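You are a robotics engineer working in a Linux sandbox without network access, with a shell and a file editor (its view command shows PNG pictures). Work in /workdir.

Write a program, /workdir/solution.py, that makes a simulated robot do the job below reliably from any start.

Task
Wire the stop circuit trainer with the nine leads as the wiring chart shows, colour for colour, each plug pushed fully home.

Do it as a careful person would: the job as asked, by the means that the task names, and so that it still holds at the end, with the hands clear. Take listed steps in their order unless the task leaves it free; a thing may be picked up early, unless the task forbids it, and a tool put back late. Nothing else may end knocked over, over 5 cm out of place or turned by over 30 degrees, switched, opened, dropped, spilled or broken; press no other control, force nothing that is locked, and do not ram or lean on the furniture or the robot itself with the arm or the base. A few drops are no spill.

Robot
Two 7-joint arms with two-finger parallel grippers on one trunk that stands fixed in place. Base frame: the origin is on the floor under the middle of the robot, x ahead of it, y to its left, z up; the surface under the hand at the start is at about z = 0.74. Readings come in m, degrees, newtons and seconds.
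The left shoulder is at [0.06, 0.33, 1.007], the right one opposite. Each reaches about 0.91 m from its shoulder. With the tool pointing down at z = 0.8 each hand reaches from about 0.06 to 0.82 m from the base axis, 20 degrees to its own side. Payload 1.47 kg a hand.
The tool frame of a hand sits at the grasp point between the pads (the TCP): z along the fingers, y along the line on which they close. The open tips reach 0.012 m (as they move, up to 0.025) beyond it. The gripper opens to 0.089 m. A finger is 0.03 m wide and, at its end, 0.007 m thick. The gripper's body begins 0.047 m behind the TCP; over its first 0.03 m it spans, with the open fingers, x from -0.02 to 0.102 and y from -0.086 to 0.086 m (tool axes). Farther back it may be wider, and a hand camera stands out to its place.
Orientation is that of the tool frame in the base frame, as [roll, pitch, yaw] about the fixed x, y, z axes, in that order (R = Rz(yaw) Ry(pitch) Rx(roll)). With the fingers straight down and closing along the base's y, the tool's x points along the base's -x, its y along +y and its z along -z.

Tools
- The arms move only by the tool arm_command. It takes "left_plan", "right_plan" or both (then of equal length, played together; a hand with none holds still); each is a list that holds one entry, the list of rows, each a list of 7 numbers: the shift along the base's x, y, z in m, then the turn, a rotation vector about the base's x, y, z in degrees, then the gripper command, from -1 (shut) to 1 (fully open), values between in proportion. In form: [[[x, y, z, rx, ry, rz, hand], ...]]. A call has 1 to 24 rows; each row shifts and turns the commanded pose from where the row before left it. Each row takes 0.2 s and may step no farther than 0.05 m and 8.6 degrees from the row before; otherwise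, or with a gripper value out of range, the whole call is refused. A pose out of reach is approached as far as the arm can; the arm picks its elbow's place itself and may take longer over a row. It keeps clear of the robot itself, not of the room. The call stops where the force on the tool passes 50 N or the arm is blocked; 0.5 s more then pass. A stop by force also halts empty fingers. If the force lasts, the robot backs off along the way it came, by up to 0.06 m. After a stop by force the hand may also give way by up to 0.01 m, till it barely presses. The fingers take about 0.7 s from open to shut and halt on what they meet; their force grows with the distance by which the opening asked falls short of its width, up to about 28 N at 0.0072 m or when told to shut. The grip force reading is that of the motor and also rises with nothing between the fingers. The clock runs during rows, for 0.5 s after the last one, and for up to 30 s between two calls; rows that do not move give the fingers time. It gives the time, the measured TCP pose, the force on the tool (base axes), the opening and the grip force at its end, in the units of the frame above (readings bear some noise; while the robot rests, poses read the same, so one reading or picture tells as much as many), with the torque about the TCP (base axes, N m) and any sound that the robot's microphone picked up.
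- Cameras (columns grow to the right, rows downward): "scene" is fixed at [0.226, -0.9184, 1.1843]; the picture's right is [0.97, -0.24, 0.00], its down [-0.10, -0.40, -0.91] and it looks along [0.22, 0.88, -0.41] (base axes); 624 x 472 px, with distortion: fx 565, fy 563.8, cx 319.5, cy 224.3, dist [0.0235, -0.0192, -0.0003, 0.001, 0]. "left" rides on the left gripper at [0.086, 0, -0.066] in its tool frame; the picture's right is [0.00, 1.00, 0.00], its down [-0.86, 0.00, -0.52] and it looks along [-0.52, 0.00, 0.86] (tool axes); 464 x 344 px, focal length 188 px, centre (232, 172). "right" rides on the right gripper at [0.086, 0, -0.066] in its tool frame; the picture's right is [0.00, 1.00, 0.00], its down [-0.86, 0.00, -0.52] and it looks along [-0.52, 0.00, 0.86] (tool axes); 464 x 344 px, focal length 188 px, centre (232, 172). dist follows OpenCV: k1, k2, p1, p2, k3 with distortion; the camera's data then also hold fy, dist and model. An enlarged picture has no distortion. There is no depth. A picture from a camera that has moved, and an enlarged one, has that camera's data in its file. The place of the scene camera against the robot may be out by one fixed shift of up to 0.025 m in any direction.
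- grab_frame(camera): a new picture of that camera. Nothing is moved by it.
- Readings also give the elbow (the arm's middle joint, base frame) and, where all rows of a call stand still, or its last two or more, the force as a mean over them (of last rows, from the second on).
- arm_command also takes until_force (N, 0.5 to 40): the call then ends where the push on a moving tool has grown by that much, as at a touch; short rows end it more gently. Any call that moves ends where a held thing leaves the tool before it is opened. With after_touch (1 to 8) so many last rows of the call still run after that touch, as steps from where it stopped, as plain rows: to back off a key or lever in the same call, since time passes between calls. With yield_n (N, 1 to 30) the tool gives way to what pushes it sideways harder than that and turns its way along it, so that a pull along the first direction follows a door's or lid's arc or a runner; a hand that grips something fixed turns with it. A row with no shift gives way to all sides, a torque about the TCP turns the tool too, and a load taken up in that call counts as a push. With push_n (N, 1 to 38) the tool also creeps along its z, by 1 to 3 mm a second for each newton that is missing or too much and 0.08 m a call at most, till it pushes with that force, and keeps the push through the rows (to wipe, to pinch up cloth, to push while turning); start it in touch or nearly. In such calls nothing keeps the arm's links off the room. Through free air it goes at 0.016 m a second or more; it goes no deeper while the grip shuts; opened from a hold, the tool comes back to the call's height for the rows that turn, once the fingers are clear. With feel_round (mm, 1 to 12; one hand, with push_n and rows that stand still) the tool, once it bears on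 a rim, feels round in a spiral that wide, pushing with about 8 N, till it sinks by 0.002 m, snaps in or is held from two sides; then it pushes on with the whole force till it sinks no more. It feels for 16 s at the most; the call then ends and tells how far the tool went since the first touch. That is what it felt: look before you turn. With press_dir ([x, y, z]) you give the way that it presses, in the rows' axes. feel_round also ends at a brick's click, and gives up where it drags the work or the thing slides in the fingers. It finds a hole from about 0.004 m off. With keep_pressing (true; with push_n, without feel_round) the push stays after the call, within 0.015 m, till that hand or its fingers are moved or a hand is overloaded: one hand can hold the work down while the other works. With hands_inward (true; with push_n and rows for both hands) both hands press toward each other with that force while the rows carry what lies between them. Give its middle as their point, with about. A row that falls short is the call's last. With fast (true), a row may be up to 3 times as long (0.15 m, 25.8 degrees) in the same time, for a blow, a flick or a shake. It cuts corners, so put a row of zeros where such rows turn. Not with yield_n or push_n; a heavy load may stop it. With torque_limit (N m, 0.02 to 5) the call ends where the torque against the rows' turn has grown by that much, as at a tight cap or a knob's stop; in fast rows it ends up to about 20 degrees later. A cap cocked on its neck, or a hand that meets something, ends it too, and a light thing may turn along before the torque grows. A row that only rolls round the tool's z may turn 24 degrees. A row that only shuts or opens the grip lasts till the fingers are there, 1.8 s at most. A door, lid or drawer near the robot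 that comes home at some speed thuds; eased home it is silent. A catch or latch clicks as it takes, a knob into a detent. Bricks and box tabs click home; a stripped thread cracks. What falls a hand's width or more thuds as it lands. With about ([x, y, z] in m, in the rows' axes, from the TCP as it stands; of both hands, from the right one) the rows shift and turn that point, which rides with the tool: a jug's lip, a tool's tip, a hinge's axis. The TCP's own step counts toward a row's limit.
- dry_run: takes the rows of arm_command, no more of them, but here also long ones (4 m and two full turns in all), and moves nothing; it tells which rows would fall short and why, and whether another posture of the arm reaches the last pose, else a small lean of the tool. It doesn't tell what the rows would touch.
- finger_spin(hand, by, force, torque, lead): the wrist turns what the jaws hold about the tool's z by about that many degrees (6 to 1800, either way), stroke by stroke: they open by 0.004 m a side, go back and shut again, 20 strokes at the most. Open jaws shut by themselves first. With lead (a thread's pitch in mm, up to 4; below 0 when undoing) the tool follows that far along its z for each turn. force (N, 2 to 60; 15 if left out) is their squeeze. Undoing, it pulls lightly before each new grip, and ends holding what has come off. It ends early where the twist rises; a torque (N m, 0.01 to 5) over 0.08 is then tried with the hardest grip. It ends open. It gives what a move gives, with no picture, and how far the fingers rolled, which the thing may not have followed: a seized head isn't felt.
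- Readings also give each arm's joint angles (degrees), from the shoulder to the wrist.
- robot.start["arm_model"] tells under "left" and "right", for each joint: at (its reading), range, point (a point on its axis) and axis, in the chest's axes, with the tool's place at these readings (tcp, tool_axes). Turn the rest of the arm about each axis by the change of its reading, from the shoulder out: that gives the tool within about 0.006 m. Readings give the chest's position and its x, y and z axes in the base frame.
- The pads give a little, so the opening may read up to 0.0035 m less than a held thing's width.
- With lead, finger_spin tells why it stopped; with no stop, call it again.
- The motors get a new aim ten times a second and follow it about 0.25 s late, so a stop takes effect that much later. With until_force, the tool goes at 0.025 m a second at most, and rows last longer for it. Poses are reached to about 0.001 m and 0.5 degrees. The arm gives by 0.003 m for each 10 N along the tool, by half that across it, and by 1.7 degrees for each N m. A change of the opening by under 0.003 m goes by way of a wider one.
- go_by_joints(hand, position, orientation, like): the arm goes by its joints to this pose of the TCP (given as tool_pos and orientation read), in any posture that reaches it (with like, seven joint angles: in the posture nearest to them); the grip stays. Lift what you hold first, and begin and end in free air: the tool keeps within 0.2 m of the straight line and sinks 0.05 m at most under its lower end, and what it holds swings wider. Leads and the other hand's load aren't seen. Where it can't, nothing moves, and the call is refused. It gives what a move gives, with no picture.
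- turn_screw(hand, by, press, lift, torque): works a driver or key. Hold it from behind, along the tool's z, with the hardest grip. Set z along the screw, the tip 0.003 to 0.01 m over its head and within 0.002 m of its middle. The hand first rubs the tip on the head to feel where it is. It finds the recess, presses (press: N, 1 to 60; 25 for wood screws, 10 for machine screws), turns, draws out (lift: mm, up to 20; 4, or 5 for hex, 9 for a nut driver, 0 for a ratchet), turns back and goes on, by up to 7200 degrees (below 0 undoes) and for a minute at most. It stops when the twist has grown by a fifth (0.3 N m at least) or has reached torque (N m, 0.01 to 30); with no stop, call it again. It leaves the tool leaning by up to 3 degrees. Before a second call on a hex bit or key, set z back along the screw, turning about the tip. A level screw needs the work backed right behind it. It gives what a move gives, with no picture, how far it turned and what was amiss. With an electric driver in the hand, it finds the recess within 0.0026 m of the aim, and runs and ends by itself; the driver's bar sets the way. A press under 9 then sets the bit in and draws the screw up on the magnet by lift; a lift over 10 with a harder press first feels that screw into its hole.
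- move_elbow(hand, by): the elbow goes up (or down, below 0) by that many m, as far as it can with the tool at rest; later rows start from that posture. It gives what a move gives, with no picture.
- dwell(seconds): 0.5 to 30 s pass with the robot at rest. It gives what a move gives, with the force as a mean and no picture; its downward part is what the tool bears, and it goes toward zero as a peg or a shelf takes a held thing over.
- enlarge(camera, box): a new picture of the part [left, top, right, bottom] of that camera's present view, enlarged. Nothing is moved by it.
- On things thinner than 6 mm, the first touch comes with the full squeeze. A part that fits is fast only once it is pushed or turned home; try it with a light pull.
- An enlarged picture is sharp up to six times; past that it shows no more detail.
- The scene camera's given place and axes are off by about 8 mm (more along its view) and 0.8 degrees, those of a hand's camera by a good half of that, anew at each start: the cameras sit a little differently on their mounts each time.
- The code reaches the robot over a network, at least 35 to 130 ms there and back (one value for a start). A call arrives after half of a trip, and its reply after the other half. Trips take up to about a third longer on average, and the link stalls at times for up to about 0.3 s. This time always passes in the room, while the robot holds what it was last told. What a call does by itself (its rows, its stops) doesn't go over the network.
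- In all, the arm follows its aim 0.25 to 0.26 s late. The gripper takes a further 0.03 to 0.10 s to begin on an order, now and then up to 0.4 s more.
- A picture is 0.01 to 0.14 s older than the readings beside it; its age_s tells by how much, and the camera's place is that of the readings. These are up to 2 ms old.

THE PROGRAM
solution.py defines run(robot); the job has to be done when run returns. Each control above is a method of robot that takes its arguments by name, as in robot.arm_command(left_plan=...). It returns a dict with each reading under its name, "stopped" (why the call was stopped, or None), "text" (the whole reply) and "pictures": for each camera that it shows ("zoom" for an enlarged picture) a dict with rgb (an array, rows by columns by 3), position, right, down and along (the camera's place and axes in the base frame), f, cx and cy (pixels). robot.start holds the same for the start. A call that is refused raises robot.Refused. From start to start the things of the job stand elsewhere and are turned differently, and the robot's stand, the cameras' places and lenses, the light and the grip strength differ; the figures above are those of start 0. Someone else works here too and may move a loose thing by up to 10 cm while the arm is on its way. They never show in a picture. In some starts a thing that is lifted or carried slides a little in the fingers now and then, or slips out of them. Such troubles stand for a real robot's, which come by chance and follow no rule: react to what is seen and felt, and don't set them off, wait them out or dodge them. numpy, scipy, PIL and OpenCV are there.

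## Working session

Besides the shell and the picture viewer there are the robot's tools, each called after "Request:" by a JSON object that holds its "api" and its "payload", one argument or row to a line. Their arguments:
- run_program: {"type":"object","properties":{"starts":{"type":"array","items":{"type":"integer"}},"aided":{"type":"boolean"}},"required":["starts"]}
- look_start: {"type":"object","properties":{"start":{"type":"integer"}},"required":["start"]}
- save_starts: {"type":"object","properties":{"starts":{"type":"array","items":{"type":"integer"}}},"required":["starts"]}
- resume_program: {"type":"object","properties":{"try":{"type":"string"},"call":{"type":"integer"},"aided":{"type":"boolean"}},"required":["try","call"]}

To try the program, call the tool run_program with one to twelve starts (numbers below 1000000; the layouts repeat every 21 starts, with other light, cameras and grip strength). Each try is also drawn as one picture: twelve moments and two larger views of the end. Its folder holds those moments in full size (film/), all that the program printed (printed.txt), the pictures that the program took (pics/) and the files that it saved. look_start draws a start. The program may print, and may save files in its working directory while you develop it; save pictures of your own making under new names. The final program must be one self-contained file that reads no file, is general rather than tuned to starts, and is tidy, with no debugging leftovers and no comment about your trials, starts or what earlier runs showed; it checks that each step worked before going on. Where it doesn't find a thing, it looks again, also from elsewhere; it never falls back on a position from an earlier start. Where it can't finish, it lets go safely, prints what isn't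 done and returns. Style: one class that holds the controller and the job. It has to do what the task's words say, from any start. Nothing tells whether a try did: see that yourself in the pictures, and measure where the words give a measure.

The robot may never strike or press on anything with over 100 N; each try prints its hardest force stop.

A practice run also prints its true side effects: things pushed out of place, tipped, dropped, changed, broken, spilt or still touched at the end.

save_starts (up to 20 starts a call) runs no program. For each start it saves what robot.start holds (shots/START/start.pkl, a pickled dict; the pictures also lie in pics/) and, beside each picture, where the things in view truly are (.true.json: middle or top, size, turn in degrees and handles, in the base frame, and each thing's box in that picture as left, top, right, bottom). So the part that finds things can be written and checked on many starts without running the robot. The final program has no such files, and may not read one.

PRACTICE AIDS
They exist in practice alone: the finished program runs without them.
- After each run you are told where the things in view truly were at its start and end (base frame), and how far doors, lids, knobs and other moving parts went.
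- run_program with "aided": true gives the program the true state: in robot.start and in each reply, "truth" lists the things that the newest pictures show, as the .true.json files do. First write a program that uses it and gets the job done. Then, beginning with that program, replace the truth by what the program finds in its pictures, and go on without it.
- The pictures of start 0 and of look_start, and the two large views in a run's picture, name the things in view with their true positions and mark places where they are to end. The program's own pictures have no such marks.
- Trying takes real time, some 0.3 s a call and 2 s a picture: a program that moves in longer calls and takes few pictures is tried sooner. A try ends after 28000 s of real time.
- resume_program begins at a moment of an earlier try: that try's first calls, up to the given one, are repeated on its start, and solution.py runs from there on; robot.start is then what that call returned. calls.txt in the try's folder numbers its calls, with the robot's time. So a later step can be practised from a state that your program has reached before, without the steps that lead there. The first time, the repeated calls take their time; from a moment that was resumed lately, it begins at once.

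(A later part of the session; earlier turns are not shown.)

```bash
cd /workdir; ls runs | tail -20; wc -l dev/core.py dev/see.py dev/job.py
```

```text
035_start323
035_start324
036_start320
037_start320
037_start341
037_start342
038_start403
038_start404
038_start405
038_start409
038_start410
038_start412
038_start413
038_start414
038_start416
038_start419
039_start409
039_start419
039_start440
039_start461
   576 dev/core.py
   515 dev/see.py
  1050 dev/job.py
  2141 total
```

```bash
cd /workdir; for r in 039_start419 039_start440 039_start409; do echo == $r; ls runs/$r | head -20; cat runs/$r/log.txt | cut -c1-220 | tail -60; done
```

```text
== 039_start419
calls.txt
film
film.png
log.txt
pics
printed.txt
scenes
setup.pkl
solution.py
views
[   0    0.0     1] trainer (np.float32(0.39936057), (np.float64(0.43200000000000005), np.float64(0.002000000000000113), np.float64(0.74), np.float64(0.0)))
[  19   28.8     1]   ODDJUMP left [[41.0, -1.0, 4.0, 133.0, -10.0, 42.0, 53.0], [71.0, 3.0, 0.0, 127.0, -13.0, 47.0, 80.0], [54.0, 3.0, 18.0, 127.0, -14.0, 48.0, 81.0]]
[  24   32.4     1] sockets seen 18
[  24   32.4     2] calibrated [16, 11, 15, 14, 5, 15, 8, 5] 0.10180474190132346 [0.4299 0.0047 0.7398 0.0006] {'left': array([ 0.0007, -0.0009, -0.0022, -0.005 , -0.0013,  0.0032, -0.0008, -0.0002, -0.0002]), 'right': a
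[  29   42.4     2]   cmd left 9 {'until_force': 2} [-0.0999  0.0352  0.0596  0.0636 -0.      0.    ] w 0.0 F [-0.3 -0.4 -0.2]  ["stopped in row 8 (left hand): the force on the tool changed by as much as was asked; the c
[  34   51.1     2]   cmd left 9 {'until_force': 2} [-0.0292 -0.0417  0.0598  0.0636 -0.      0.    ] w 0.0 F [-0.3 -0.8  0.9]  ["stopped in row 9 (left hand): the force on the tool changed by as much as was asked; the c
[  39   59.6     2]   cmd left 9 {'until_force': 2} [-0.0998 -0.119   0.0595  0.0636 -0.      0.    ] w 0.0 F [0.5 0.8 0.8]  ["stopped in row 8 (left hand): the force on the tool changed by as much as was asked; the comm
[  41   62.0     2] face left [-0.0006 -0.0004 -0.0007]
[  68   98.9     3] sockets seen 18
[  68   98.9     3] calibrated [16, 11, 15, 14, 5, 15, 8, 5, 13, 17, 14, 14, 8, 15, 4, 5] 0.117141681048108 [0.43   0.0047 0.7398 0.0003] {'left': array([ 0.0007, -0.0009, -0.0022, -0.0051, -0.0011,  0.0029, -0.0008, -0.
[  72  108.8     3]   cmd right 9 {'until_force': 2} [-0.1012  0.035   0.0595  0.0852  0.1     0.    ] w 0.0 F [-0.3  0.1  0.8]  ["stopped in row 8 (right hand): the force on the tool changed by as much as was asked; the
[  77  117.2     3]   cmd right 9 {'until_force': 2} [-0.0311 -0.0424  0.0595 -0.0148 -0.2     0.    ] w 0.0 F [-0.5 -0.2  0.9]  ["stopped in row 8 (right hand): the force on the tool changed by as much as was asked; the
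[  82  125.8     4]   cmd right 9 {'until_force': 2} [-0.1013 -0.118   0.0598 -0.0148  0.1     0.    ] w 0.0 F [-0.1  0.1  0.4]  ["stopped in row 9 (right hand): the force on the tool changed by as much as was asked; the
[  84  128.2     4] face right [-0.0007 -0.0007 -0.0004]
[  84  128.2     4] sockets seen 18
[  84  128.2     4] calibrated [16, 11, 15, 14, 5, 15, 8, 5, 13, 17, 14, 14, 8, 15, 4, 5] 0.11720396441655188 [0.43   0.0047 0.7398 0.0003] {'left': array([ 0.0007, -0.0009, -0.0022, -0.0051, -0.0011,  0.0029, -0.0008, -
[  93  141.7    11] scene [87] (23,-294,6 q90 m69) (134,-201,11 q88 m146)
[  93  141.7    11] GRIP <red cable47 K right [ 129 -216   38] c48.6+0.0>
[  99  153.2    11] descended [-0.0002  0.0002  0.0005  0.0442 -0.1     0.1   ] [-1.2998  0.7003 -0.3   ] False
[ 100  154.2    11] closed 0.0002
[ 102  159.6    11] PULL 5 True [ 0.1298 -0.2167  0.1663 54.2852 -0.1     0.1   ] [0.2002 0.8999 0.7   ] 0.0002
[ 104  159.6    11] put down 0.0002
[ 118  175.4    13] scene [109] (134,-200,12 q84 m154) (23,-293,6 q91 m50)
== 039_start440
calls.txt
film
film.png
log.txt
pics
printed.txt
scenes
setup.pkl
solution.py
views
[   0    0.0     1] trainer (np.float32(0.3985574), (np.float64(0.43200000000000005), np.float64(0.006000000000000005), np.float64(0.74), np.float64(0.0)))
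[  22   33.0     2] sockets seen 18
[  22   33.0     2] calibrated [16, 11, 16, 14, 5, 16, 8, 5] 0.06455211795252974 [0.43   0.0051 0.7403 0.0006] {'left': array([-0.0012, -0.0003, -0.004 ,  0.0037,  0.0035,  0.0041, -0.0001, -0.0007,  0.0001]), 'right': a
[  27   43.1     2]   cmd left 9 {'until_force': 2} [-0.0994  0.0349  0.0589 -0.1336  0.1     0.    ] w 0.0 F [ 1.  -0.5  0.4]  ["stopped in row 9 (left hand): the force on the tool changed by as much as was asked; the c
[  32   51.8     2]   cmd left 9 {'until_force': 2} [-0.0296 -0.0414  0.0589  0.3664 -0.1     0.    ] w 0.0 F [-0.7 -0.4  0.2]  ["stopped in row 9 (left hand): the force on the tool changed by as much as was asked; the c
[  37   60.6     2]   cmd left 9 {'until_force': 2} [-0.0996 -0.1187  0.0591 -0.1336 -0.1     0.1   ] w 0.0 F [-0.3 -0.4  0. ]  ["stopped in row 9 (left hand): the force on the tool changed by as much as was asked; the c
[  39   63.1     2] face left [-0.0013 -0.0013 -0.0011]
[  65   99.0     3] sockets seen 18
[  65   99.0     3] calibrated [16, 11, 16, 14, 5, 16, 8, 5, 14, 18, 14, 14, 8, 15, 4, 5] 0.05766193921743263 [0.4299 0.0051 0.7402 0.0006] {'left': array([-0.0012, -0.0003, -0.004 ,  0.0037,  0.0035,  0.0041, -0.0002, -
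[  69  109.1     3]   cmd right 9 {'until_force': 2} [-0.0995  0.0364  0.0593 -0.0324  0.1     0.    ] w 0.0001 F [ 0.6 -0.6  0. ]  ["stopped in row 9 (right hand): the force on the tool changed by as much as was asked; 
[  75  118.5     3]   cmd right 9 {'until_force': 2} [-0.0297 -0.0417  0.0593 -0.0324 -0.      0.    ] w 0.0001 F [0.4 0.1 0.1]  ["stopped in row 8 (right hand): the force on the tool changed by as much as was asked; the
[  80  127.1     3]   cmd right 9 {'until_force': 2} [-0.0998 -0.1169  0.0594 -0.0324 -0.      0.    ] w 0.0001 F [ 0.2  0.5 -0.2]  ["stopped in row 9 (right hand): the force on the tool changed by as much as was asked; 
[  82  129.6     3] face right [-0.0009 -0.0009 -0.0008]
[  82  129.6     4] sockets seen 18
[  82  129.6     4] calibrated [16, 11, 16, 14, 4, 16, 8, 5, 14, 18, 14, 14, 8, 15, 4, 5] 0.056941740410726735 [0.4299 0.0051 0.7402 0.0006] {'left': array([-0.0012, -0.0003, -0.004 ,  0.0037,  0.0034,  0.0041, -0.0002, 
[  91  141.9     9] scene [84] (23,-294,6 q90 m71) (134,-200,11 q83 m151) (134,-208,22 q44 m116) (56,-264,9 q53 m99)
[  91  141.9    10] GRIP <red cable92 K right [ 121 -240   89] c13.2+0.0>
[  98  153.9    10] descended [ 0.0001  0.0001 -0.0004 -0.1864 -0.1     0.1   ] [0.4001 0.0998 0.1   ] False
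[  99  155.0    10] closed 0.0
[ 101  160.4    10] PULL 5 True [  0.2066  -0.219    0.1607 -79.6325  -0.1      0.1   ] [-0.7003 -0.4996  0.2   ] 0.0
[ 103  160.4    10] put down 0.0
[ 116  176.0    11] scene [108] (134,-200,11 q75 m148) (23,-294,5 q91 m48)
== 039_start409
calls.txt
film
film.png
log.txt
pics
printed.txt
scenes
setup.pkl
solution.py
views
[   0    0.0     1] trainer (np.float32(0.3761703), (np.float64(0.43400000000000005), np.float64(0.2500000000000001), np.float64(0.74), np.float64(0.0)))
[  22   36.6     2] sockets seen 18
[  22   36.6     2] calibrated [14, 11, 13, 14, 4, 11, 8] 0.06472973240968738 [0.4298 0.2555 0.7405 0.0012] {'left': array([ 0.004 , -0.0017, -0.0049, -0.0007, -0.0042, -0.0016,  0.0007,  0.0003,  0.0001]), 'right': arra
[  27   47.1     2]   cmd left 9 {'until_force': 2} [-0.0995  0.0348  0.0588  0.0328  0.1    -0.1   ] w 0.0002 F [-0.3 -0.5 -0.4]  ["stopped in row 9 (left hand): the force on the tool changed by as much as was asked; th
[  32   55.9     2]   cmd left 9 {'until_force': 2} [-0.0296 -0.0423  0.0589  0.0328 -0.1     0.    ] w 0.0002 F [ 0.   0.6 -0.6]  ["stopped in row 9 (left hand): the force on the tool changed by as much as was asked; th
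[  37   64.5     2]   cmd left 9 {'until_force': 2} [-0.099  -0.1174  0.0591  0.0328 -0.1     0.    ] w 0.0002 F [-0.3 -0.4 -0.7]  ["stopped in row 9 (left hand): the force on the tool changed by as much as was asked; th
[  39   67.0     2] face left [-0.0014 -0.0013 -0.0011]
[  59   99.1     3] sockets seen 18
[  59   99.1     4] calibrated [14, 11, 13, 14, 5, 15, 8, 14, 17, 12, 14, 15, 4, 5] 0.07959186999725795 [0.4298 0.2554 0.7404 0.0004] {'left': array([ 0.004 , -0.0016, -0.0049, -0.0009, -0.0043, -0.0022,  0.0007,  0.0002
[  59   99.1     4] roundabout [0. 0. 0. 0. 0.]
[  66  112.2     4]   cmd right 9 {'until_force': 2} [-0.1006  0.0348  0.059  -0.2241  0.1    -0.2   ] w 0.0004 F [-0.6 -0.2  1.3]  ["stopped in row 9 (right hand): the force on the tool changed by as much as was asked; 
[  73  123.1     4]   cmd right 9 {'until_force': 2} [-0.0299 -0.0428  0.0588 -0.0241 -0.      0.    ] w 0.0004 F [-0.2 -0.1  0.3]  ["stopped in row 9 (right hand): the force on the tool changed by as much as was asked; 
[  78  132.0     4]   cmd right 9 {'until_force': 2} [-0.1002 -0.1177  0.0589 -0.0241 -0.      0.    ] w 0.0004 F [-0.8  0.1 -0.3]  ["stopped in row 9 (right hand): the force on the tool changed by as much as was asked; 
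[  80  134.6     4] face right [-0.0012 -0.0014 -0.0013]
[  80  134.6     4] sockets seen 18
[  80  134.6     4] calibrated [14, 11, 13, 14, 5, 15, 8, 14, 17, 12, 14, 15, 4, 5] 0.07871648703988618 [0.4298 0.2554 0.7404 0.0004] {'left': array([ 0.004 , -0.0016, -0.0049, -0.0009, -0.0043, -0.0022,  0.0007,  0.0002
[  94  156.5     8] scene [88] (80,-272,6 q92 m84)
[  94  156.5     8] END <blue cable0 M left [  80 -272    6] c10.5+0.0>
[ 124  190.1    22] leads y2/15/18/b0.0 y2/34/7/b2.3 g2/7/23/b1.0 g2/10/24/b0.0 b2/11/28/b0.0 b2/8/29/b0.4 r2/12/27/b0.0 r2/8/29/b0.0
[ 124  190.1    22] scene [97, 108, 118] (-40,372,5 q85 m45) (36,406,7 q63 m63) (65,306,7 q76 m48) (140,289,8 q72 m49) (64,301,17 q54 m89) (-14,223,6 q86 m77) (-6,303,6 q84 m64) (61,146,6 q85 m59) (63,239,6 q89 m70) (100
[ 130  212.8    22] descended [-0.0002 -0.0002  0.0002 -0.0414  0.1    -0.1   ] [-0.2999  0.3001  0.1   ] False
[ 131  214.3    22] closed 0.0482
[ 134  221.6    22] lift 2 [  0.08  -0.28   0.54 -38.48  30.     0.  ]
[ 139  248.6    22] lay out [0.19 0.11 0.  ] [0.01 0.25 0.  ] 0.0482
[ 148  262.2    22] DONE True
[ 176  290.2    36] leads y2/16/21/b0.0 y2/40/0/b3.7 g2/7/30/b1.3 g2/11/33/b1.2 b2/14/27/b0.0 b2/5/28/b0.0 r2/13/8/b0.0 r2/9/8/b1.2 k1/70/5/b1.3
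[ 176  290.2    36] scene [150, 161, 170] (-40,372,6 q84 m49) (36,406,7 q63 m61) (65,307,8 q77 m49) (140,289,8 q64 m46) (-14,223,6 q86 m81) (-6,303,8 q86 m51) (61,146,6 q83 m58) (63,238,6 q88 m71) (3,296,17 q51 m91) (-59
```

```bash
cd /workdir; sed -n 1,420p dev/job.py
```

```text
from see import *


class Job(See):
    WIRING = (("green", "D", "H"), ("green", "C", "G"), ("yellow", "B", "F"), ("yellow", "A", "E"),
              ("black", "P", "OUT"), ("blue", "R", "N"), ("blue", "M", "V-"), ("red", "J", "V+"), ("red", "K", "IN"))
    UP = np.array([0.0, 0.0, 1.0])
    ZONES = (-0.33, -0.03, 0.27)
    HOVER, HOME, EMPTY, FOOT = 0.16, 0.0008, 0.0012, 0.138
    TILT, PIVOT, LAST = 52, 0.005, 81
    PATIENCE, TIME = 20, 11000

    def start(self):
        self.seated, self.failures, self.bad_spots, self.bystanders, self.outlets, self.snags = {}, [], [], [], [], []
        self.spot, self.stalls, self.vain_surveys, self.last_scene = np.zeros(3), 0, 0, None
        self.random = np.random.default_rng(0)

    # ------------------------------------------------------------ looking round

    def survey(self):
        """A coarse model of the whole bench, with the leads that aren't wired yet and which lies on which."""
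        views, shift = [], self.random.uniform(-0.04, 0.04, 3) * [1, 1, 0] * (self.stalls > 1)
        shift[0] += (0, 0.11, 0, -0.04)[self.vain_surveys % 4] * (self.stalls > 0)
        for y in sorted(self.ZONES, reverse=self.working == "left"):
            views += self.inspect(shift + [0.055, y, 0], 0.58, self.working)
        colours = [self.colour_of(a) for _, a, b in self.WIRING if a not in self.seated or b not in self.seated]
        scene = self.model_of(views, set(colours), -np.ones(3), np.ones(3))
        wired = [p for name, p in self.seated.items() if self.mate_of(name) in self.seated and p.colour in colours]
        for plug, path in [(plug, self.strand(scene, plug, 37)) for plug in wired]:
            self.disown(scene, plug.colour, np.vstack([np.linspace(plug.rear, self.sockets[plug.socket], 7), path]))
        scene.leads = [lead for c in set(colours) for lead in self.find_leads(scene, c, colours.count(c), [p for p in self.tethers() if p.colour == c])]
        for lead in scene.leads:
            lead.under = [(other, self.weight_on(lead, other)) for other in scene.leads if other is not lead]
        self.vain_surveys = 0 if any(len(lead.plugs) == 2 for lead in scene.leads) else self.vain_surveys + 1
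        self.show(scene)
        return scene

    @staticmethod
    def disown(scene, colour, path):
        """Mark a wired cable in a model as a mere obstacle, so that it isn't taken for a loose one."""
        tree = cKDTree(path)
        scene.points[colour] = scene.points[colour][tree.query(scene.points[colour])[0] > 0.006]
        scene.colours[(scene.colours == colour) & (tree.query(scene.all)[0] < 0.006)] = -1

    def overview(self):
        """The model left from the step before if that still holds, else a new one."""
        scene, self.last_scene = self.last_scene or self.survey(), None
        return scene

    def close_up(self, hand, colours, point, span=0.2):
        """A fine model of what lies round a point."""
        scene = self.model_of(self.inspect(point, span, hand), colours, point - 0.42 * span, point + 0.42 * span)
        self.show(scene)
        return scene

    def model_of(self, views, colours, low, high):
        scene = self.carve(views, low, high)
        places = np.array([[9, 9, 9], *(self.sockets[n] + 0.015 * self.UP for n in self.seated)])
        scene.plugs = [p for p in self.find_plugs(scene, colours) if np.linalg.norm(places - p.centre, axis=1).min() > 0.014]
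        scene.all = np.vstack(scene.points)
        scene.colours = np.concatenate([np.full(len(p), k) for k, p in enumerate(scene.points)])
        return scene

    def weight_on(self, lower, upper):
        """From 0 to 1 and a little more, how surely one lead would take another along when lifted."""
        shares = [np.clip(0.5 + higher / 0.005, 0, 1) * (0.4 if barrel else 1) for _, higher, barrel in self.crossings(lower, upper)]
        return 0.8 * max(shares, default=0) + 0.2 * min(sum(shares), 2.5)

    @staticmethod
    def burial(lead):
        return sum(weight for _, weight in lead.under)

    def forget(self, scene, lead):
        """Take a lead that has been moved out of a model."""
        keep = (scene.colours != lead.colour) | (cKDTree(self.body(lead)[0][:, :2]).query(scene.all[:, :2])[0] > 0.01)
        scene.all, scene.colours = scene.all[keep], scene.colours[keep]
        scene.plugs = [p for p in scene.plugs if not any(p is q for q in lead.plugs)]
        scene.leads = [other for other in scene.leads if other is not lead]
        for other in scene.leads:
            other.under = [pair for pair in other.under if pair[0] is not lead]

    # ------------------------------------------------------------ grips

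    def solid(self, points, margin=0.0):
        """Height of what is fixed under points, with the plugs that are in their sockets."""
        height = self.floor(points, margin)
        for plug in self.seated.values():
            offset = (points - plug.rear) * [1, 1, 0]
            height = np.maximum(height, (self.FACE + 0.013) * (self.apart(offset, 0, plug.outlet, 0.021) < 0.004 + margin))
            height = np.maximum(height, (self.FACE + self.BARREL + 0.003) * (np.linalg.norm(offset, axis=-1) < 0.007 + margin))
        return height

    def lowest_tips(self, pose, opening, margin=0.0015):
        """How low the finger tips can come at this pose without touching what is fixed."""
        u, v = np.mgrid[-0.015:0.0151:0.005, -1:1.01:0.125].reshape(2, -1)
        shapes = [(np.c_[u, v * (opening / 2 + thick)], rise) for thick, rise in ((0.007, 0), (0.01, 0.004), (0.013, 0.008), (0.045, 0.036))]
        shapes.append((np.mgrid[-0.02:0.103:0.01, -0.086:0.087:0.01].reshape(2, -1).T, 0.069))
        points, rises = np.vstack([p for p, _ in shapes]), np.concatenate([np.full(len(p), rise) for p, rise in shapes])
        return (self.solid(pose[:3] + points @ self.axes(pose)[:, :2].T, margin) - rises).max()

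    def crowding(self, points, pose, opening, between):
        """About how many millimetres of cable are in the fingers' way; between weighs what lies between them."""
        u, v, h = ((points - pose[:3]) @ self.axes(pose) * [1, 1, -1] + [0, 0, self.TIPS]).T
        v = np.abs(v) - opening / 2
        weight = np.select([(v < -0.001) & (h > 0), (v < 0.0075) & (h > 0), (v < 0.0135) & (h > 1.3 * (v - 0.007)) & (h > 0),
                            (v < 0.03) & (h > 0.036)], [between, 1, 0.4, 0.05])
        weight = weight * np.clip((0.017 - np.abs(u)) / 0.003, 0, 1) * np.where(h > 0.02, 0.4, 1)
        return weight.sum() / 5

    def mistrust(self, point):
        """A cost for taking hold where that has failed lately."""
        return 7 * sum(np.linalg.norm(point - p) < 0.015 for p in self.failures[-12:])

    def beside(self, scene, plug):
        """The points of a model that lie round a plug and aren't part of it."""
        near = np.linalg.norm((scene.all - plug.rear)[:, :2], axis=1) < 0.05
        points, own = scene.all[near], scene.colours[near] == plug.colour
        raised = points - np.outer(np.clip(points[:, 2] - plug.centre[2], -0.006, 0.012), self.UP) * 0.7
        outlet = plug.rear + self.OUTLET * plug.axis
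        itself = (self.apart(raised, plug.rear, plug.axis, self.BARREL) < np.where(own, 0.0092, 0.0075)) | \
            own & (self.apart(raised, outlet, plug.outlet, 0.016) < 0.0055)
        return points[~itself]

    def plug_grips(self, scene, plug):
        """Ways to take a plug by its rear with the fingers pointing down."""
        points, grips = self.beside(scene, plug), []
        if plug.axis[2] < -0.94:
            ways = [(plug.rear + 0.006 * plug.axis, self.bearing(plug.outlet) + turn, 0.018, plug.rear[2] - 0.013, 0.005, cost)
                    for turn, cost in ((90, 0), (-90, 0), (60, 1), (120, 1), (-60, 1), (-120, 1), (180, 4), (0, 4))]
        elif plug.axis[2] < 0.3:
            level, side = self.unit(plug.axis * [1, 1, 0]), self.across(plug.axis)[0]
            steep = np.clip(-plug.axis[2] / 0.7, 0, 1)
            middle = plug.rear + 0.0075 * plug.axis
            ways = [(middle - 0.0075 * self.heading(self.bearing(level) + skew) + shift * side, self.bearing(-level) + skew, opening,
                     middle[2] - 0.003 - 0.002 * steep, 0.001, cost + 10 * max(0, plug.axis[2]))
                    for opening, shift, skew, cost in ((0.019, 0, 0, 0), (0.016, 0, 0, 1.5), (0.016, 0.001, 0, 2.3), (0.016, -0.001, 0, 2.3),
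                                                       (0.021, 0, 13, 4), (0.021, 0, -13, 4))]
        else:
            ways = []
        for point, yaw, opening, wanted, spare, cost in ways:
            pose = np.r_[point[:2], 0, yaw, 0, 0]
            tips = max(wanted, self.lowest_tips(pose, opening) + 0.0003)
            pose[2] = tips + self.TIPS
            if tips < wanted + spare:
                cost += self.crowding(points, pose, opening, 0.7) + self.mistrust(plug.centre) + 10 * max(0, 0.2 - plug.margin)
                grips.append(Record(pose=pose, opening=opening, widths=(0.0105, 0.0135), plug=plug, colour=plug.colour,
                                    point=plug.centre, cost=cost))
        return grips

    def end_grips(self, scene, plug):
        """Ways to take a lying plug from end to end, only to move it from where the fingers can't get at its sides."""
        ends, side, grips = plug.rear + np.outer([0, self.LENGTH], plug.axis), self.across(plug.axis)[0], []
        points, opening = self.beside(scene, plug), np.linalg.norm((ends[1] - ends[0])[:2]) + 0.011
        side, wanted = side * np.sign(side @ plug.outlet + 1e-6), max(ends[:, 2].min() - 0.007, self.floor(plug.centre))
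        for shift, skew in itertools.product((0, 0.004, -0.004, 0.008, -0.008), (0, 12, -12)) if abs(plug.axis[2]) < 0.55 else ():
            pose = np.r_[(ends.mean(0) + shift * side)[:2], 0, self.bearing(side) + skew, 0, 0]
            tips = max(wanted, self.lowest_tips(pose, opening) + 0.0003)
            pose[2] = tips + self.tips(0.04)
            if tips < wanted + 0.004:
                cost = 9 + self.crowding(points, pose, opening, 0.05) + self.mistrust(plug.centre) + 300 * abs(shift) + abs(skew) / 6
                grips += [Record(pose=pose + [0, 0, 0, turn, 0, 0], opening=opening, widths=(0.008, 0.052), plug=None, colour=plug.colour,
                                 point=plug.centre, mark=(plug.centre, side, 0.0), turn=turn, cost=cost) for turn in (0, 180)]
        return grips

    def cable_grips(self, scene, colour, marks):
        """Ways to take a cable at marks: a point, the way on from its plug, and the length back to that plug."""
        grips = []
        for mark, way, slack in marks:
            near = np.linalg.norm((scene.all - mark)[:, :2], axis=1) < 0.04
            points, own = scene.all[near], scene.colours[near] == colour
            piece = points[own & (np.linalg.norm((points - mark) * [1, 1, 0.7], axis=1) < 0.006)]
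            if len(piece) < 4 or abs(way[2]) > 0.7:
                continue
            point = piece.mean(0)
            point -= (point - mark) @ way * way
            offset = points - point - np.outer((points - point) @ way, way)
            itself = own & (np.linalg.norm(offset * [1, 1, 0.5], axis=1) < 0.0045)
            for opening in (0.016, 0.011):
                pose = np.r_[point[:2], 0, self.bearing(way), 0, 0]
                lowest = self.lowest_tips(pose, opening) + 0.0004
                tips = max(point[2] - 0.006, lowest)
                pose[2] = tips + self.TIPS
                if tips < point[2] - 0.0025 or tips < self.floor(point) + 0.0005:
                    cost = self.crowding(points[~itself], pose, opening, np.where(own[~itself], 0.4, 1)) + self.mistrust(point)
                    cost += 300 * (0.016 - opening) + 1.5 * (tips == lowest) + 3 * abs(way[2]) + 45 * abs(slack - 0.04)
                    grips += [Record(pose=pose + [0, 0, 0, turn, 0, 0], opening=opening, widths=(self.EMPTY, 0.0048), plug=None,
                                     colour=colour, point=point, mark=(mark, way, slack), turn=turn, cost=cost) for turn in (0, 180)]
        return grips

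    def marks_on(self, lead):
        """Marks along a lead's cable, each with the way on from its nearer plug and the length back to that."""
        marks = []
        for k in range(3, len(lead.path) - 3, 2):
            way, length = self.unit(lead.path[k + 2] - lead.path[k - 2]), 0.012 + 0.005 * k
            marks.append((lead.path[k], way, length) if length < self.LEAD / 2 else (lead.path[k], -way, self.LEAD - length))
        return marks

    def marks_from(self, strand, first, length):
        """Marks along a strand that begins at that length from its plug."""
        return [(strand[k], self.unit(strand[k + 1] - strand[k - 1]), length + k * self.STEP) for k in range(first, len(strand) - 1)]

    def loose_marks(self, scene, colour, known):
        """Marks on stretches of cable of the colour that lie apart from the known paths and from the wired ones."""
        points, marks = scene.points[colour], []
        if self.stalls < 8 and any(p.colour == colour for p in self.seated.values()):
            points = points[(self.floor(points, 0.04) < self.FACE) & (points[:, 2] < self.FACE)]
        if len(points):
            tree = cKDTree(points)
            _, first = np.unique(np.round(points / 0.02), axis=0, return_index=True)
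            for point in points[first][cKDTree(np.vstack([[9, 9, 9], *known])).query(points[first])[0] > 0.02]:
                piece = points[tree.query_ball_point(point, 0.018)]
                if len(piece) > 25:
                    sizes, ways = np.linalg.eigh(np.cov(piece.T))
                    marks += [(piece.mean(0), ways[:, 2], 0.19)] * bool(sizes[2] > 8 * sizes[1])
        return marks

    def best_grip(self, grips, socket):
        """The best of the grips with the hand for it; a plug's hand has to reach the socket too."""
        grips, found = sorted(grips, key=lambda g: g.cost)[:24], []
        for hand in self.HANDS if grips else ():
            strain = self.plan(hand, np.array([[np.r_[g.pose[:2], self.HOVER, g.pose[3:]], g.pose] for g in grips]), False)[1]
            for grip, s in zip(grips, strain):
                there = self.service[hand, socket]
                if s < 0.9 and (there < 0.9 or not grip.plug):
                    far = max(0, np.linalg.norm((self.sockets[socket] - self.arms[hand]["point"][0])[:2]) - 0.5)
                    cost = grip.cost + 3 * s + 2 * min(there, 1.5) + 3 * (there >= 0.9) + min(15 * far, 2) + 0.5 * (hand != self.working)
                    found.append(Record(**{**vars(grip), "cost": cost}, hand=hand, socket=socket))
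        return min(found, key=lambda g: g.cost, default=None)

    def rate_hands(self):
        """How awkward each socket is for each hand."""
        self.service = {
            (hand, name): self.postures(hand, np.array([np.r_[place[:2], z, yaw, 0, 0] for yaw in (90, -90) for z in (0.09, 0.2)]), False)[1].max()
            for hand in self.HANDS for name, place in self.sockets.items()}

    def refine(self, guess, within=0.014, or_cable=False):
        """Look closely at what a grip is to take; gives the best grip there, or None."""
        scene = self.close_up(guess.hand, [guess.colour], guess.point)
        plugs = [p for p in scene.plugs if np.linalg.norm(p.centre - guess.point) < within and p.quality > 0.55]
        if not guess.plug:
            marks = [m for m in guess.marks if np.linalg.norm(m[0] - guess.point) < 0.045]
            ends = [grip for plug in plugs for grip in self.end_grips(scene, plug)]
            return self.best_grip(self.cable_grips(scene, guess.colour, marks) + ends, guess.socket)
        if not plugs:
            return None
        plug = max(plugs, key=lambda p: p.quality)
        grips = [self.best_grip(self.plug_grips(scene, plug), guess.socket)]
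        if or_cable:
            marks = self.marks_from(self.strand(scene, plug, 14), 3, 0.012)
            grips.append(self.best_grip(self.cable_grips(scene, guess.colour, marks) + self.end_grips(scene, plug), guess.socket))
        self.note("refined", *map(self.told, grips))
        return min(filter(None, grips), key=lambda g: g.cost + 11 * (not g.plug), default=None)

    def descend(self, hand, grip):
        """Bring the open fingers down round the thing; false if something stops them."""
        lifted = lambda z: grip.pose + np.r_[z * self.UP, 0, 0, 0]
        self.engage(hand)
        (q,), (strain,) = self.plan(hand, np.array([[lifted(self.HOVER - grip.pose[2]), grip.pose]]))
        if strain >= 1 or not self.reach(hand, lifted(self.HOVER - grip.pose[2]), q):
            self.note("unreachable", strain)
            return False
        self.move(hand, opening=grip.opening)
        if self.move(hand, lifted(0.045), step=0.03, rest=1) and self.move(hand, lifted(0.003), step=0.004, until_force=3):
            for share in (0.8, 0.7):
                miss = grip.pose[:3] - self.pose(hand)[:3]
                if np.abs(miss).max() > 0.0005 and not self.reading["stopped"]:
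                    self.move(hand, self.aimed(hand) + np.r_[miss * (share, share, 1), 0, 0, 0], step=0.0015, until_force=3)
        self.note("descended", self.pose(hand) - grip.pose, self.force(hand), bool(self.reading["stopped"]))
        return self.pose(hand)[2] - grip.pose[2] < (0.0012 if grip.plug else 0.003)

    def take(self, hand, grip):
        """Take hold of a plug or a cable and lift it a little; gives how it is held, or None."""
        plug, held = grip.plug, Record(colour=grip.colour, widths=grip.widths)
        pull = 25 if plug and plug.axis[2] < -0.94 else 3 + self.pull(grip.colour)
        if self.descend(hand, grip):
            self.move(hand, opening=0.0)
            self.note("closed", self.width(hand))
            if plug:
                pose = self.pose(hand)
                held.rear, held.outlet = (plug.rear - pose[:3]) @ self.axes(pose) * [1, 0, 1], plug.outlet @ self.axes(pose)
                held.axis = self.unit(plug.axis @ self.axes(pose) * [1, 0, 1])
                held.anchor = self.PIVOT, self.UP, (held.rear + self.PIVOT * held.axis)[2]
            pops = self.pops
            lifted = self.holding(hand, held) and self.rise(hand, 0.03, step=0.005, until_force=pull) and self.holding(hand, held)
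            self.pops = pops
            if lifted:
                return held
            self.note("not taken", self.width(hand), self.force(hand), self.reading["stopped"])
        self.let_go(hand, grip.opening)
        return None

    def pull(self, colour):
        """How hard to pull at a lead; harder each time that one of its colour has stuck fast."""
        return 5 + 7 * min(self.snags.count(colour), 3)

    def let_go(self, hand, opening=0.024):
        """Open the fingers and draw them up."""
        self.move(hand, opening=max(opening, self.width(hand) + 0.006))
        self.rise(hand, 0.035, step=0.01)
        self.rise(hand, max(0.001, self.HOVER - self.pose(hand)[2]), step=0.03, opening=self.SPAN)

    def holding(self, hand, held):
        return held.widths[0] < self.width(hand) < held.widths[1]

    # ------------------------------------------------------------ turning a plug upright

    def stations(self, scene, near):
        """Places on the panel's walls where a pin can bear, the best first."""
        x0, x1, y0, y1, _ = self.PANEL
        places = [((x, y, 0), yaw) for y in np.arange(y0 + 0.02, y1 - 0.01, 0.02) for x, yaw in ((x1, 0), (x0, 180))]
        places += [((x, y, 0), yaw) for x in np.arange(x0 + 0.02, x1 - 0.01, 0.02) for y, yaw in ((y1, 90), (y0, -90))]
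        points, found = scene.all[scene.all[:, 2] > 0.012], []
        for place, yaw in places:
            out = self.heading(yaw)
            u, v, z = ((points - place) @ np.array([out, np.cross(self.UP, out), self.UP]).T).T
            swept = (np.abs(v) < 0.022) & (u < 0.065) & (z > 0.012 + 0.45 * u.clip(0) - 1.2 * u.clip(None, 0)) | \
                (np.abs(v) < 0.09) & (u > -0.14) & (u < 0.1) & (z > 0.085)
            far = max(np.linalg.norm((place + 0.03 * out - p)[:2]) for p in near)
            seen = len(self.showing(scene.views, place + 0.01 * out + 0.02 * self.UP))
            cost = swept.sum() / 15 + 10 * far + 150 * max(0, far - 0.26) + 2 * max(0, 3 - seen) + (1, 0, 3)[abs(yaw) // 90]
            cost += 3 * (self.floor(place - 0.03 * out, 0.02) > 0.045)
            found.append(Record(place=np.array(place), yaw=yaw, cost=cost))
        return sorted(found, key=lambda s: s.cost)

    def pivot_path(self, held, station):
        """Poses that bear the pin on a wall and swing the hand over it till the plug hangs along the fingers."""
        pitch, out = np.degrees(np.arctan2(held.axis[2], -held.axis[0])), self.heading(station.yaw)
        first, poses = np.clip(self.TILT - pitch, 0, 55), []
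        for turned in np.linspace(pitch, self.LAST, 10):
            slope = np.radians(min(first + turned, 84 + turned / 15))
            pose = np.r_[0, 0, 0, station.yaw, np.degrees(slope) - turned, 0]
            tip = station.place + 0.0019 * out + (0.02 + 0.004 * turned / 90) * self.UP
            lever = (self.LENGTH - self.PIVOT) * (np.cos(slope) * out + np.sin(slope) * self.UP)
            pose[:3] = tip + lever - self.axes(pose) @ (held.rear + self.PIVOT * held.axis)
            poses.append(pose)
        clear = poses[0] + np.r_[0.007 * out, 0, 0, 0]
        return np.array([np.r_[clear[:2], self.HOVER, clear[3:]], clear] + poses)

    @staticmethod
    def upright(held):
        return -0.38 < held.axis[0] < 0.3 and held.axis[2] > 0.9

    @staticmethod
    def swing(held, axis):
        """Note that the held plug has turned between the pads."""
        angle = np.arctan2(axis[0], axis[2]) - np.arctan2(held.axis[0], held.axis[2])
        held.axis, held.outlet = axis, Rotation.from_rotvec([0, angle, 0]).apply(held.outlet)

    def pivot(self, hand, held, station):
        """Turn the held plug in the fingers; the hand is over the station."""
        path = self.pivot_path(held, station)
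        self.move(hand, path[1] + np.r_[0.03 * self.UP, 0, 0, 0], step=0.03)
        done = self.move(hand, path[1], step=0.005, until_force=4) and self.move(hand, path[2:], step=0.004, until_force=14)
        pose = self.pose(hand)
        self.note("pivoted", done, self.force(hand), self.width(hand))
        if done:
            out, turn = self.heading(station.yaw), self.axes(pose)
            held.anchor = 0.044, out @ turn, out @ (station.place - pose[:3]) + 0.0019
            axis = self.heading(180 - self.LAST)[[0, 2, 1]]
            held.rear = held.rear + self.PIVOT * (held.axis - axis)
            self.swing(held, axis)
        self.move(hand, self.aimed(hand) + np.r_[0.003 * self.heading(station.yaw) + 0.03 * self.UP, 0, 0, 0], step=0.015)
        self.rise(hand, self.HOVER - self.pose(hand)[2], step=0.025)
        return done and self.holding(hand, held)

    # ------------------------------------------------------------ plugging in

    def carry_pose(self, held, tip, yaw):
        """The pose that holds the plug upright with its tip at a point."""
        pose = np.r_[0, 0, 0, yaw, np.degrees(np.arctan2(-held.axis[0], held.axis[2])), 0]
        pose[:3] = tip - self.axes(pose) @ (held.rear + self.LENGTH * held.axis)
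        return pose

    def point_of(self, hand, held, s=See.LENGTH):
        """Where a point of the held plug's axis is; the tip, unless told otherwise."""
        pose = self.pose(hand)
        return pose[:3] + self.axes(pose) @ (held.rear + s * held.axis)

    def check_hold(self, held):
        """Work out from its pictures how the plug sits in the fingers; false if it can't be plugged in so."""
        rear, axis, clear = self.gauge(held.views, held.rear, held.axis, held.anchor)
        pose = self.to_pose(held.views[-1]["hand"], *held.views[-1]["tool"])
        barrel = pose[:3] + (rear + np.linspace(0.01, 0.026, 5)[:, None] * axis) @ self.axes(pose).T
        likes = [self.read(held.views[-1], like, barrel).mean() for like in held.views[-1]["like"][:4]] + [0.3]
        self.note("hold", (rear * 1000).round(1), "angle", np.degrees(np.arcsin(axis[:2])).round(1),
                  "tip", ((rear + self.LENGTH * axis) * 1000).round(1), round(clear, 2), np.round(likes, 1))
        held.rear = rear
        self.swing(held, axis)
        return clear > 0.42 and np.argmax(likes) == held.colour and self.upright(held)

    def hover(self, hand, held, socket, yaw):
        """Take pictures of the held plug from three places near its socket; gives the cable that lies round the socket."""
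        place, held.views = self.sockets[socket], []
        for ahead, aside in ((0.045, 0.022), (0.045, -0.022), (0.022, 0)):
            tip = place + ahead * self.heading(yaw) + aside * self.heading(yaw + 90) + 0.045 * self.UP
            self.move(hand, self.carry_pose(held, tip, yaw), step=0.02, rest=2)
            held.views.append(self.look(hand, self.point_of(hand, held, 0.027), 0.135))
        scene = self.carve(held.views, place - 0.03, place + 0.03, self.FACE + 0.014)
        offsets = [(points - place)[:, :2] for points in scene.points]
        cover = np.vstack([o[np.linalg.norm(o, axis=1) < limit] for o, limit in zip(offsets, [0.007] * 4 + [0.011])])
        self.note("cover", len(cover), [len(o) for o in offsets], held.views[0].get("call"))
        return np.vstack(offsets), cover

    def touch(self, hand, held, point, yaw):
        """Set the pin down on the panel, which tells how long the held plug stands out; gives the correction, or None."""
        height = self.point_of(hand, held)[2] - self.FACE
        self.move(hand, [self.carry_pose(held, point + z * self.UP, yaw) for z in (max(height, 0.009), 0.009)], step=0.02, rest=1)
        if self.move(hand, self.carry_pose(held, point - 0.01 * self.UP, yaw), step=0.0013, until_force=2) or not self.holding(hand, held):
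            return None
        pose, early = self.pose(hand), self.point_of(hand, held)[2] - self.FACE
        self.note("touch", self.point_of(hand, held) - point, self.force(hand))
        self.rise(hand, 0.004, step=0.004)
        held.anchor = self.LENGTH, self.axes(pose)[2], self.FACE - pose[2]
        return early if self.check_hold(held) else None

    def sweep(self, hand, held, socket, yaw, cable, cover, before):
        """Push the cable that covers a socket aside with the pin; gives the way it was pushed."""
        place, options = self.sockets[socket], []
        empty = np.array([p for n, p in self.sockets.items() if n not in self.seated and n != socket] + [[9, 9, 9]])
        near = cable[np.linalg.norm(cable, axis=1) < 0.016]
```

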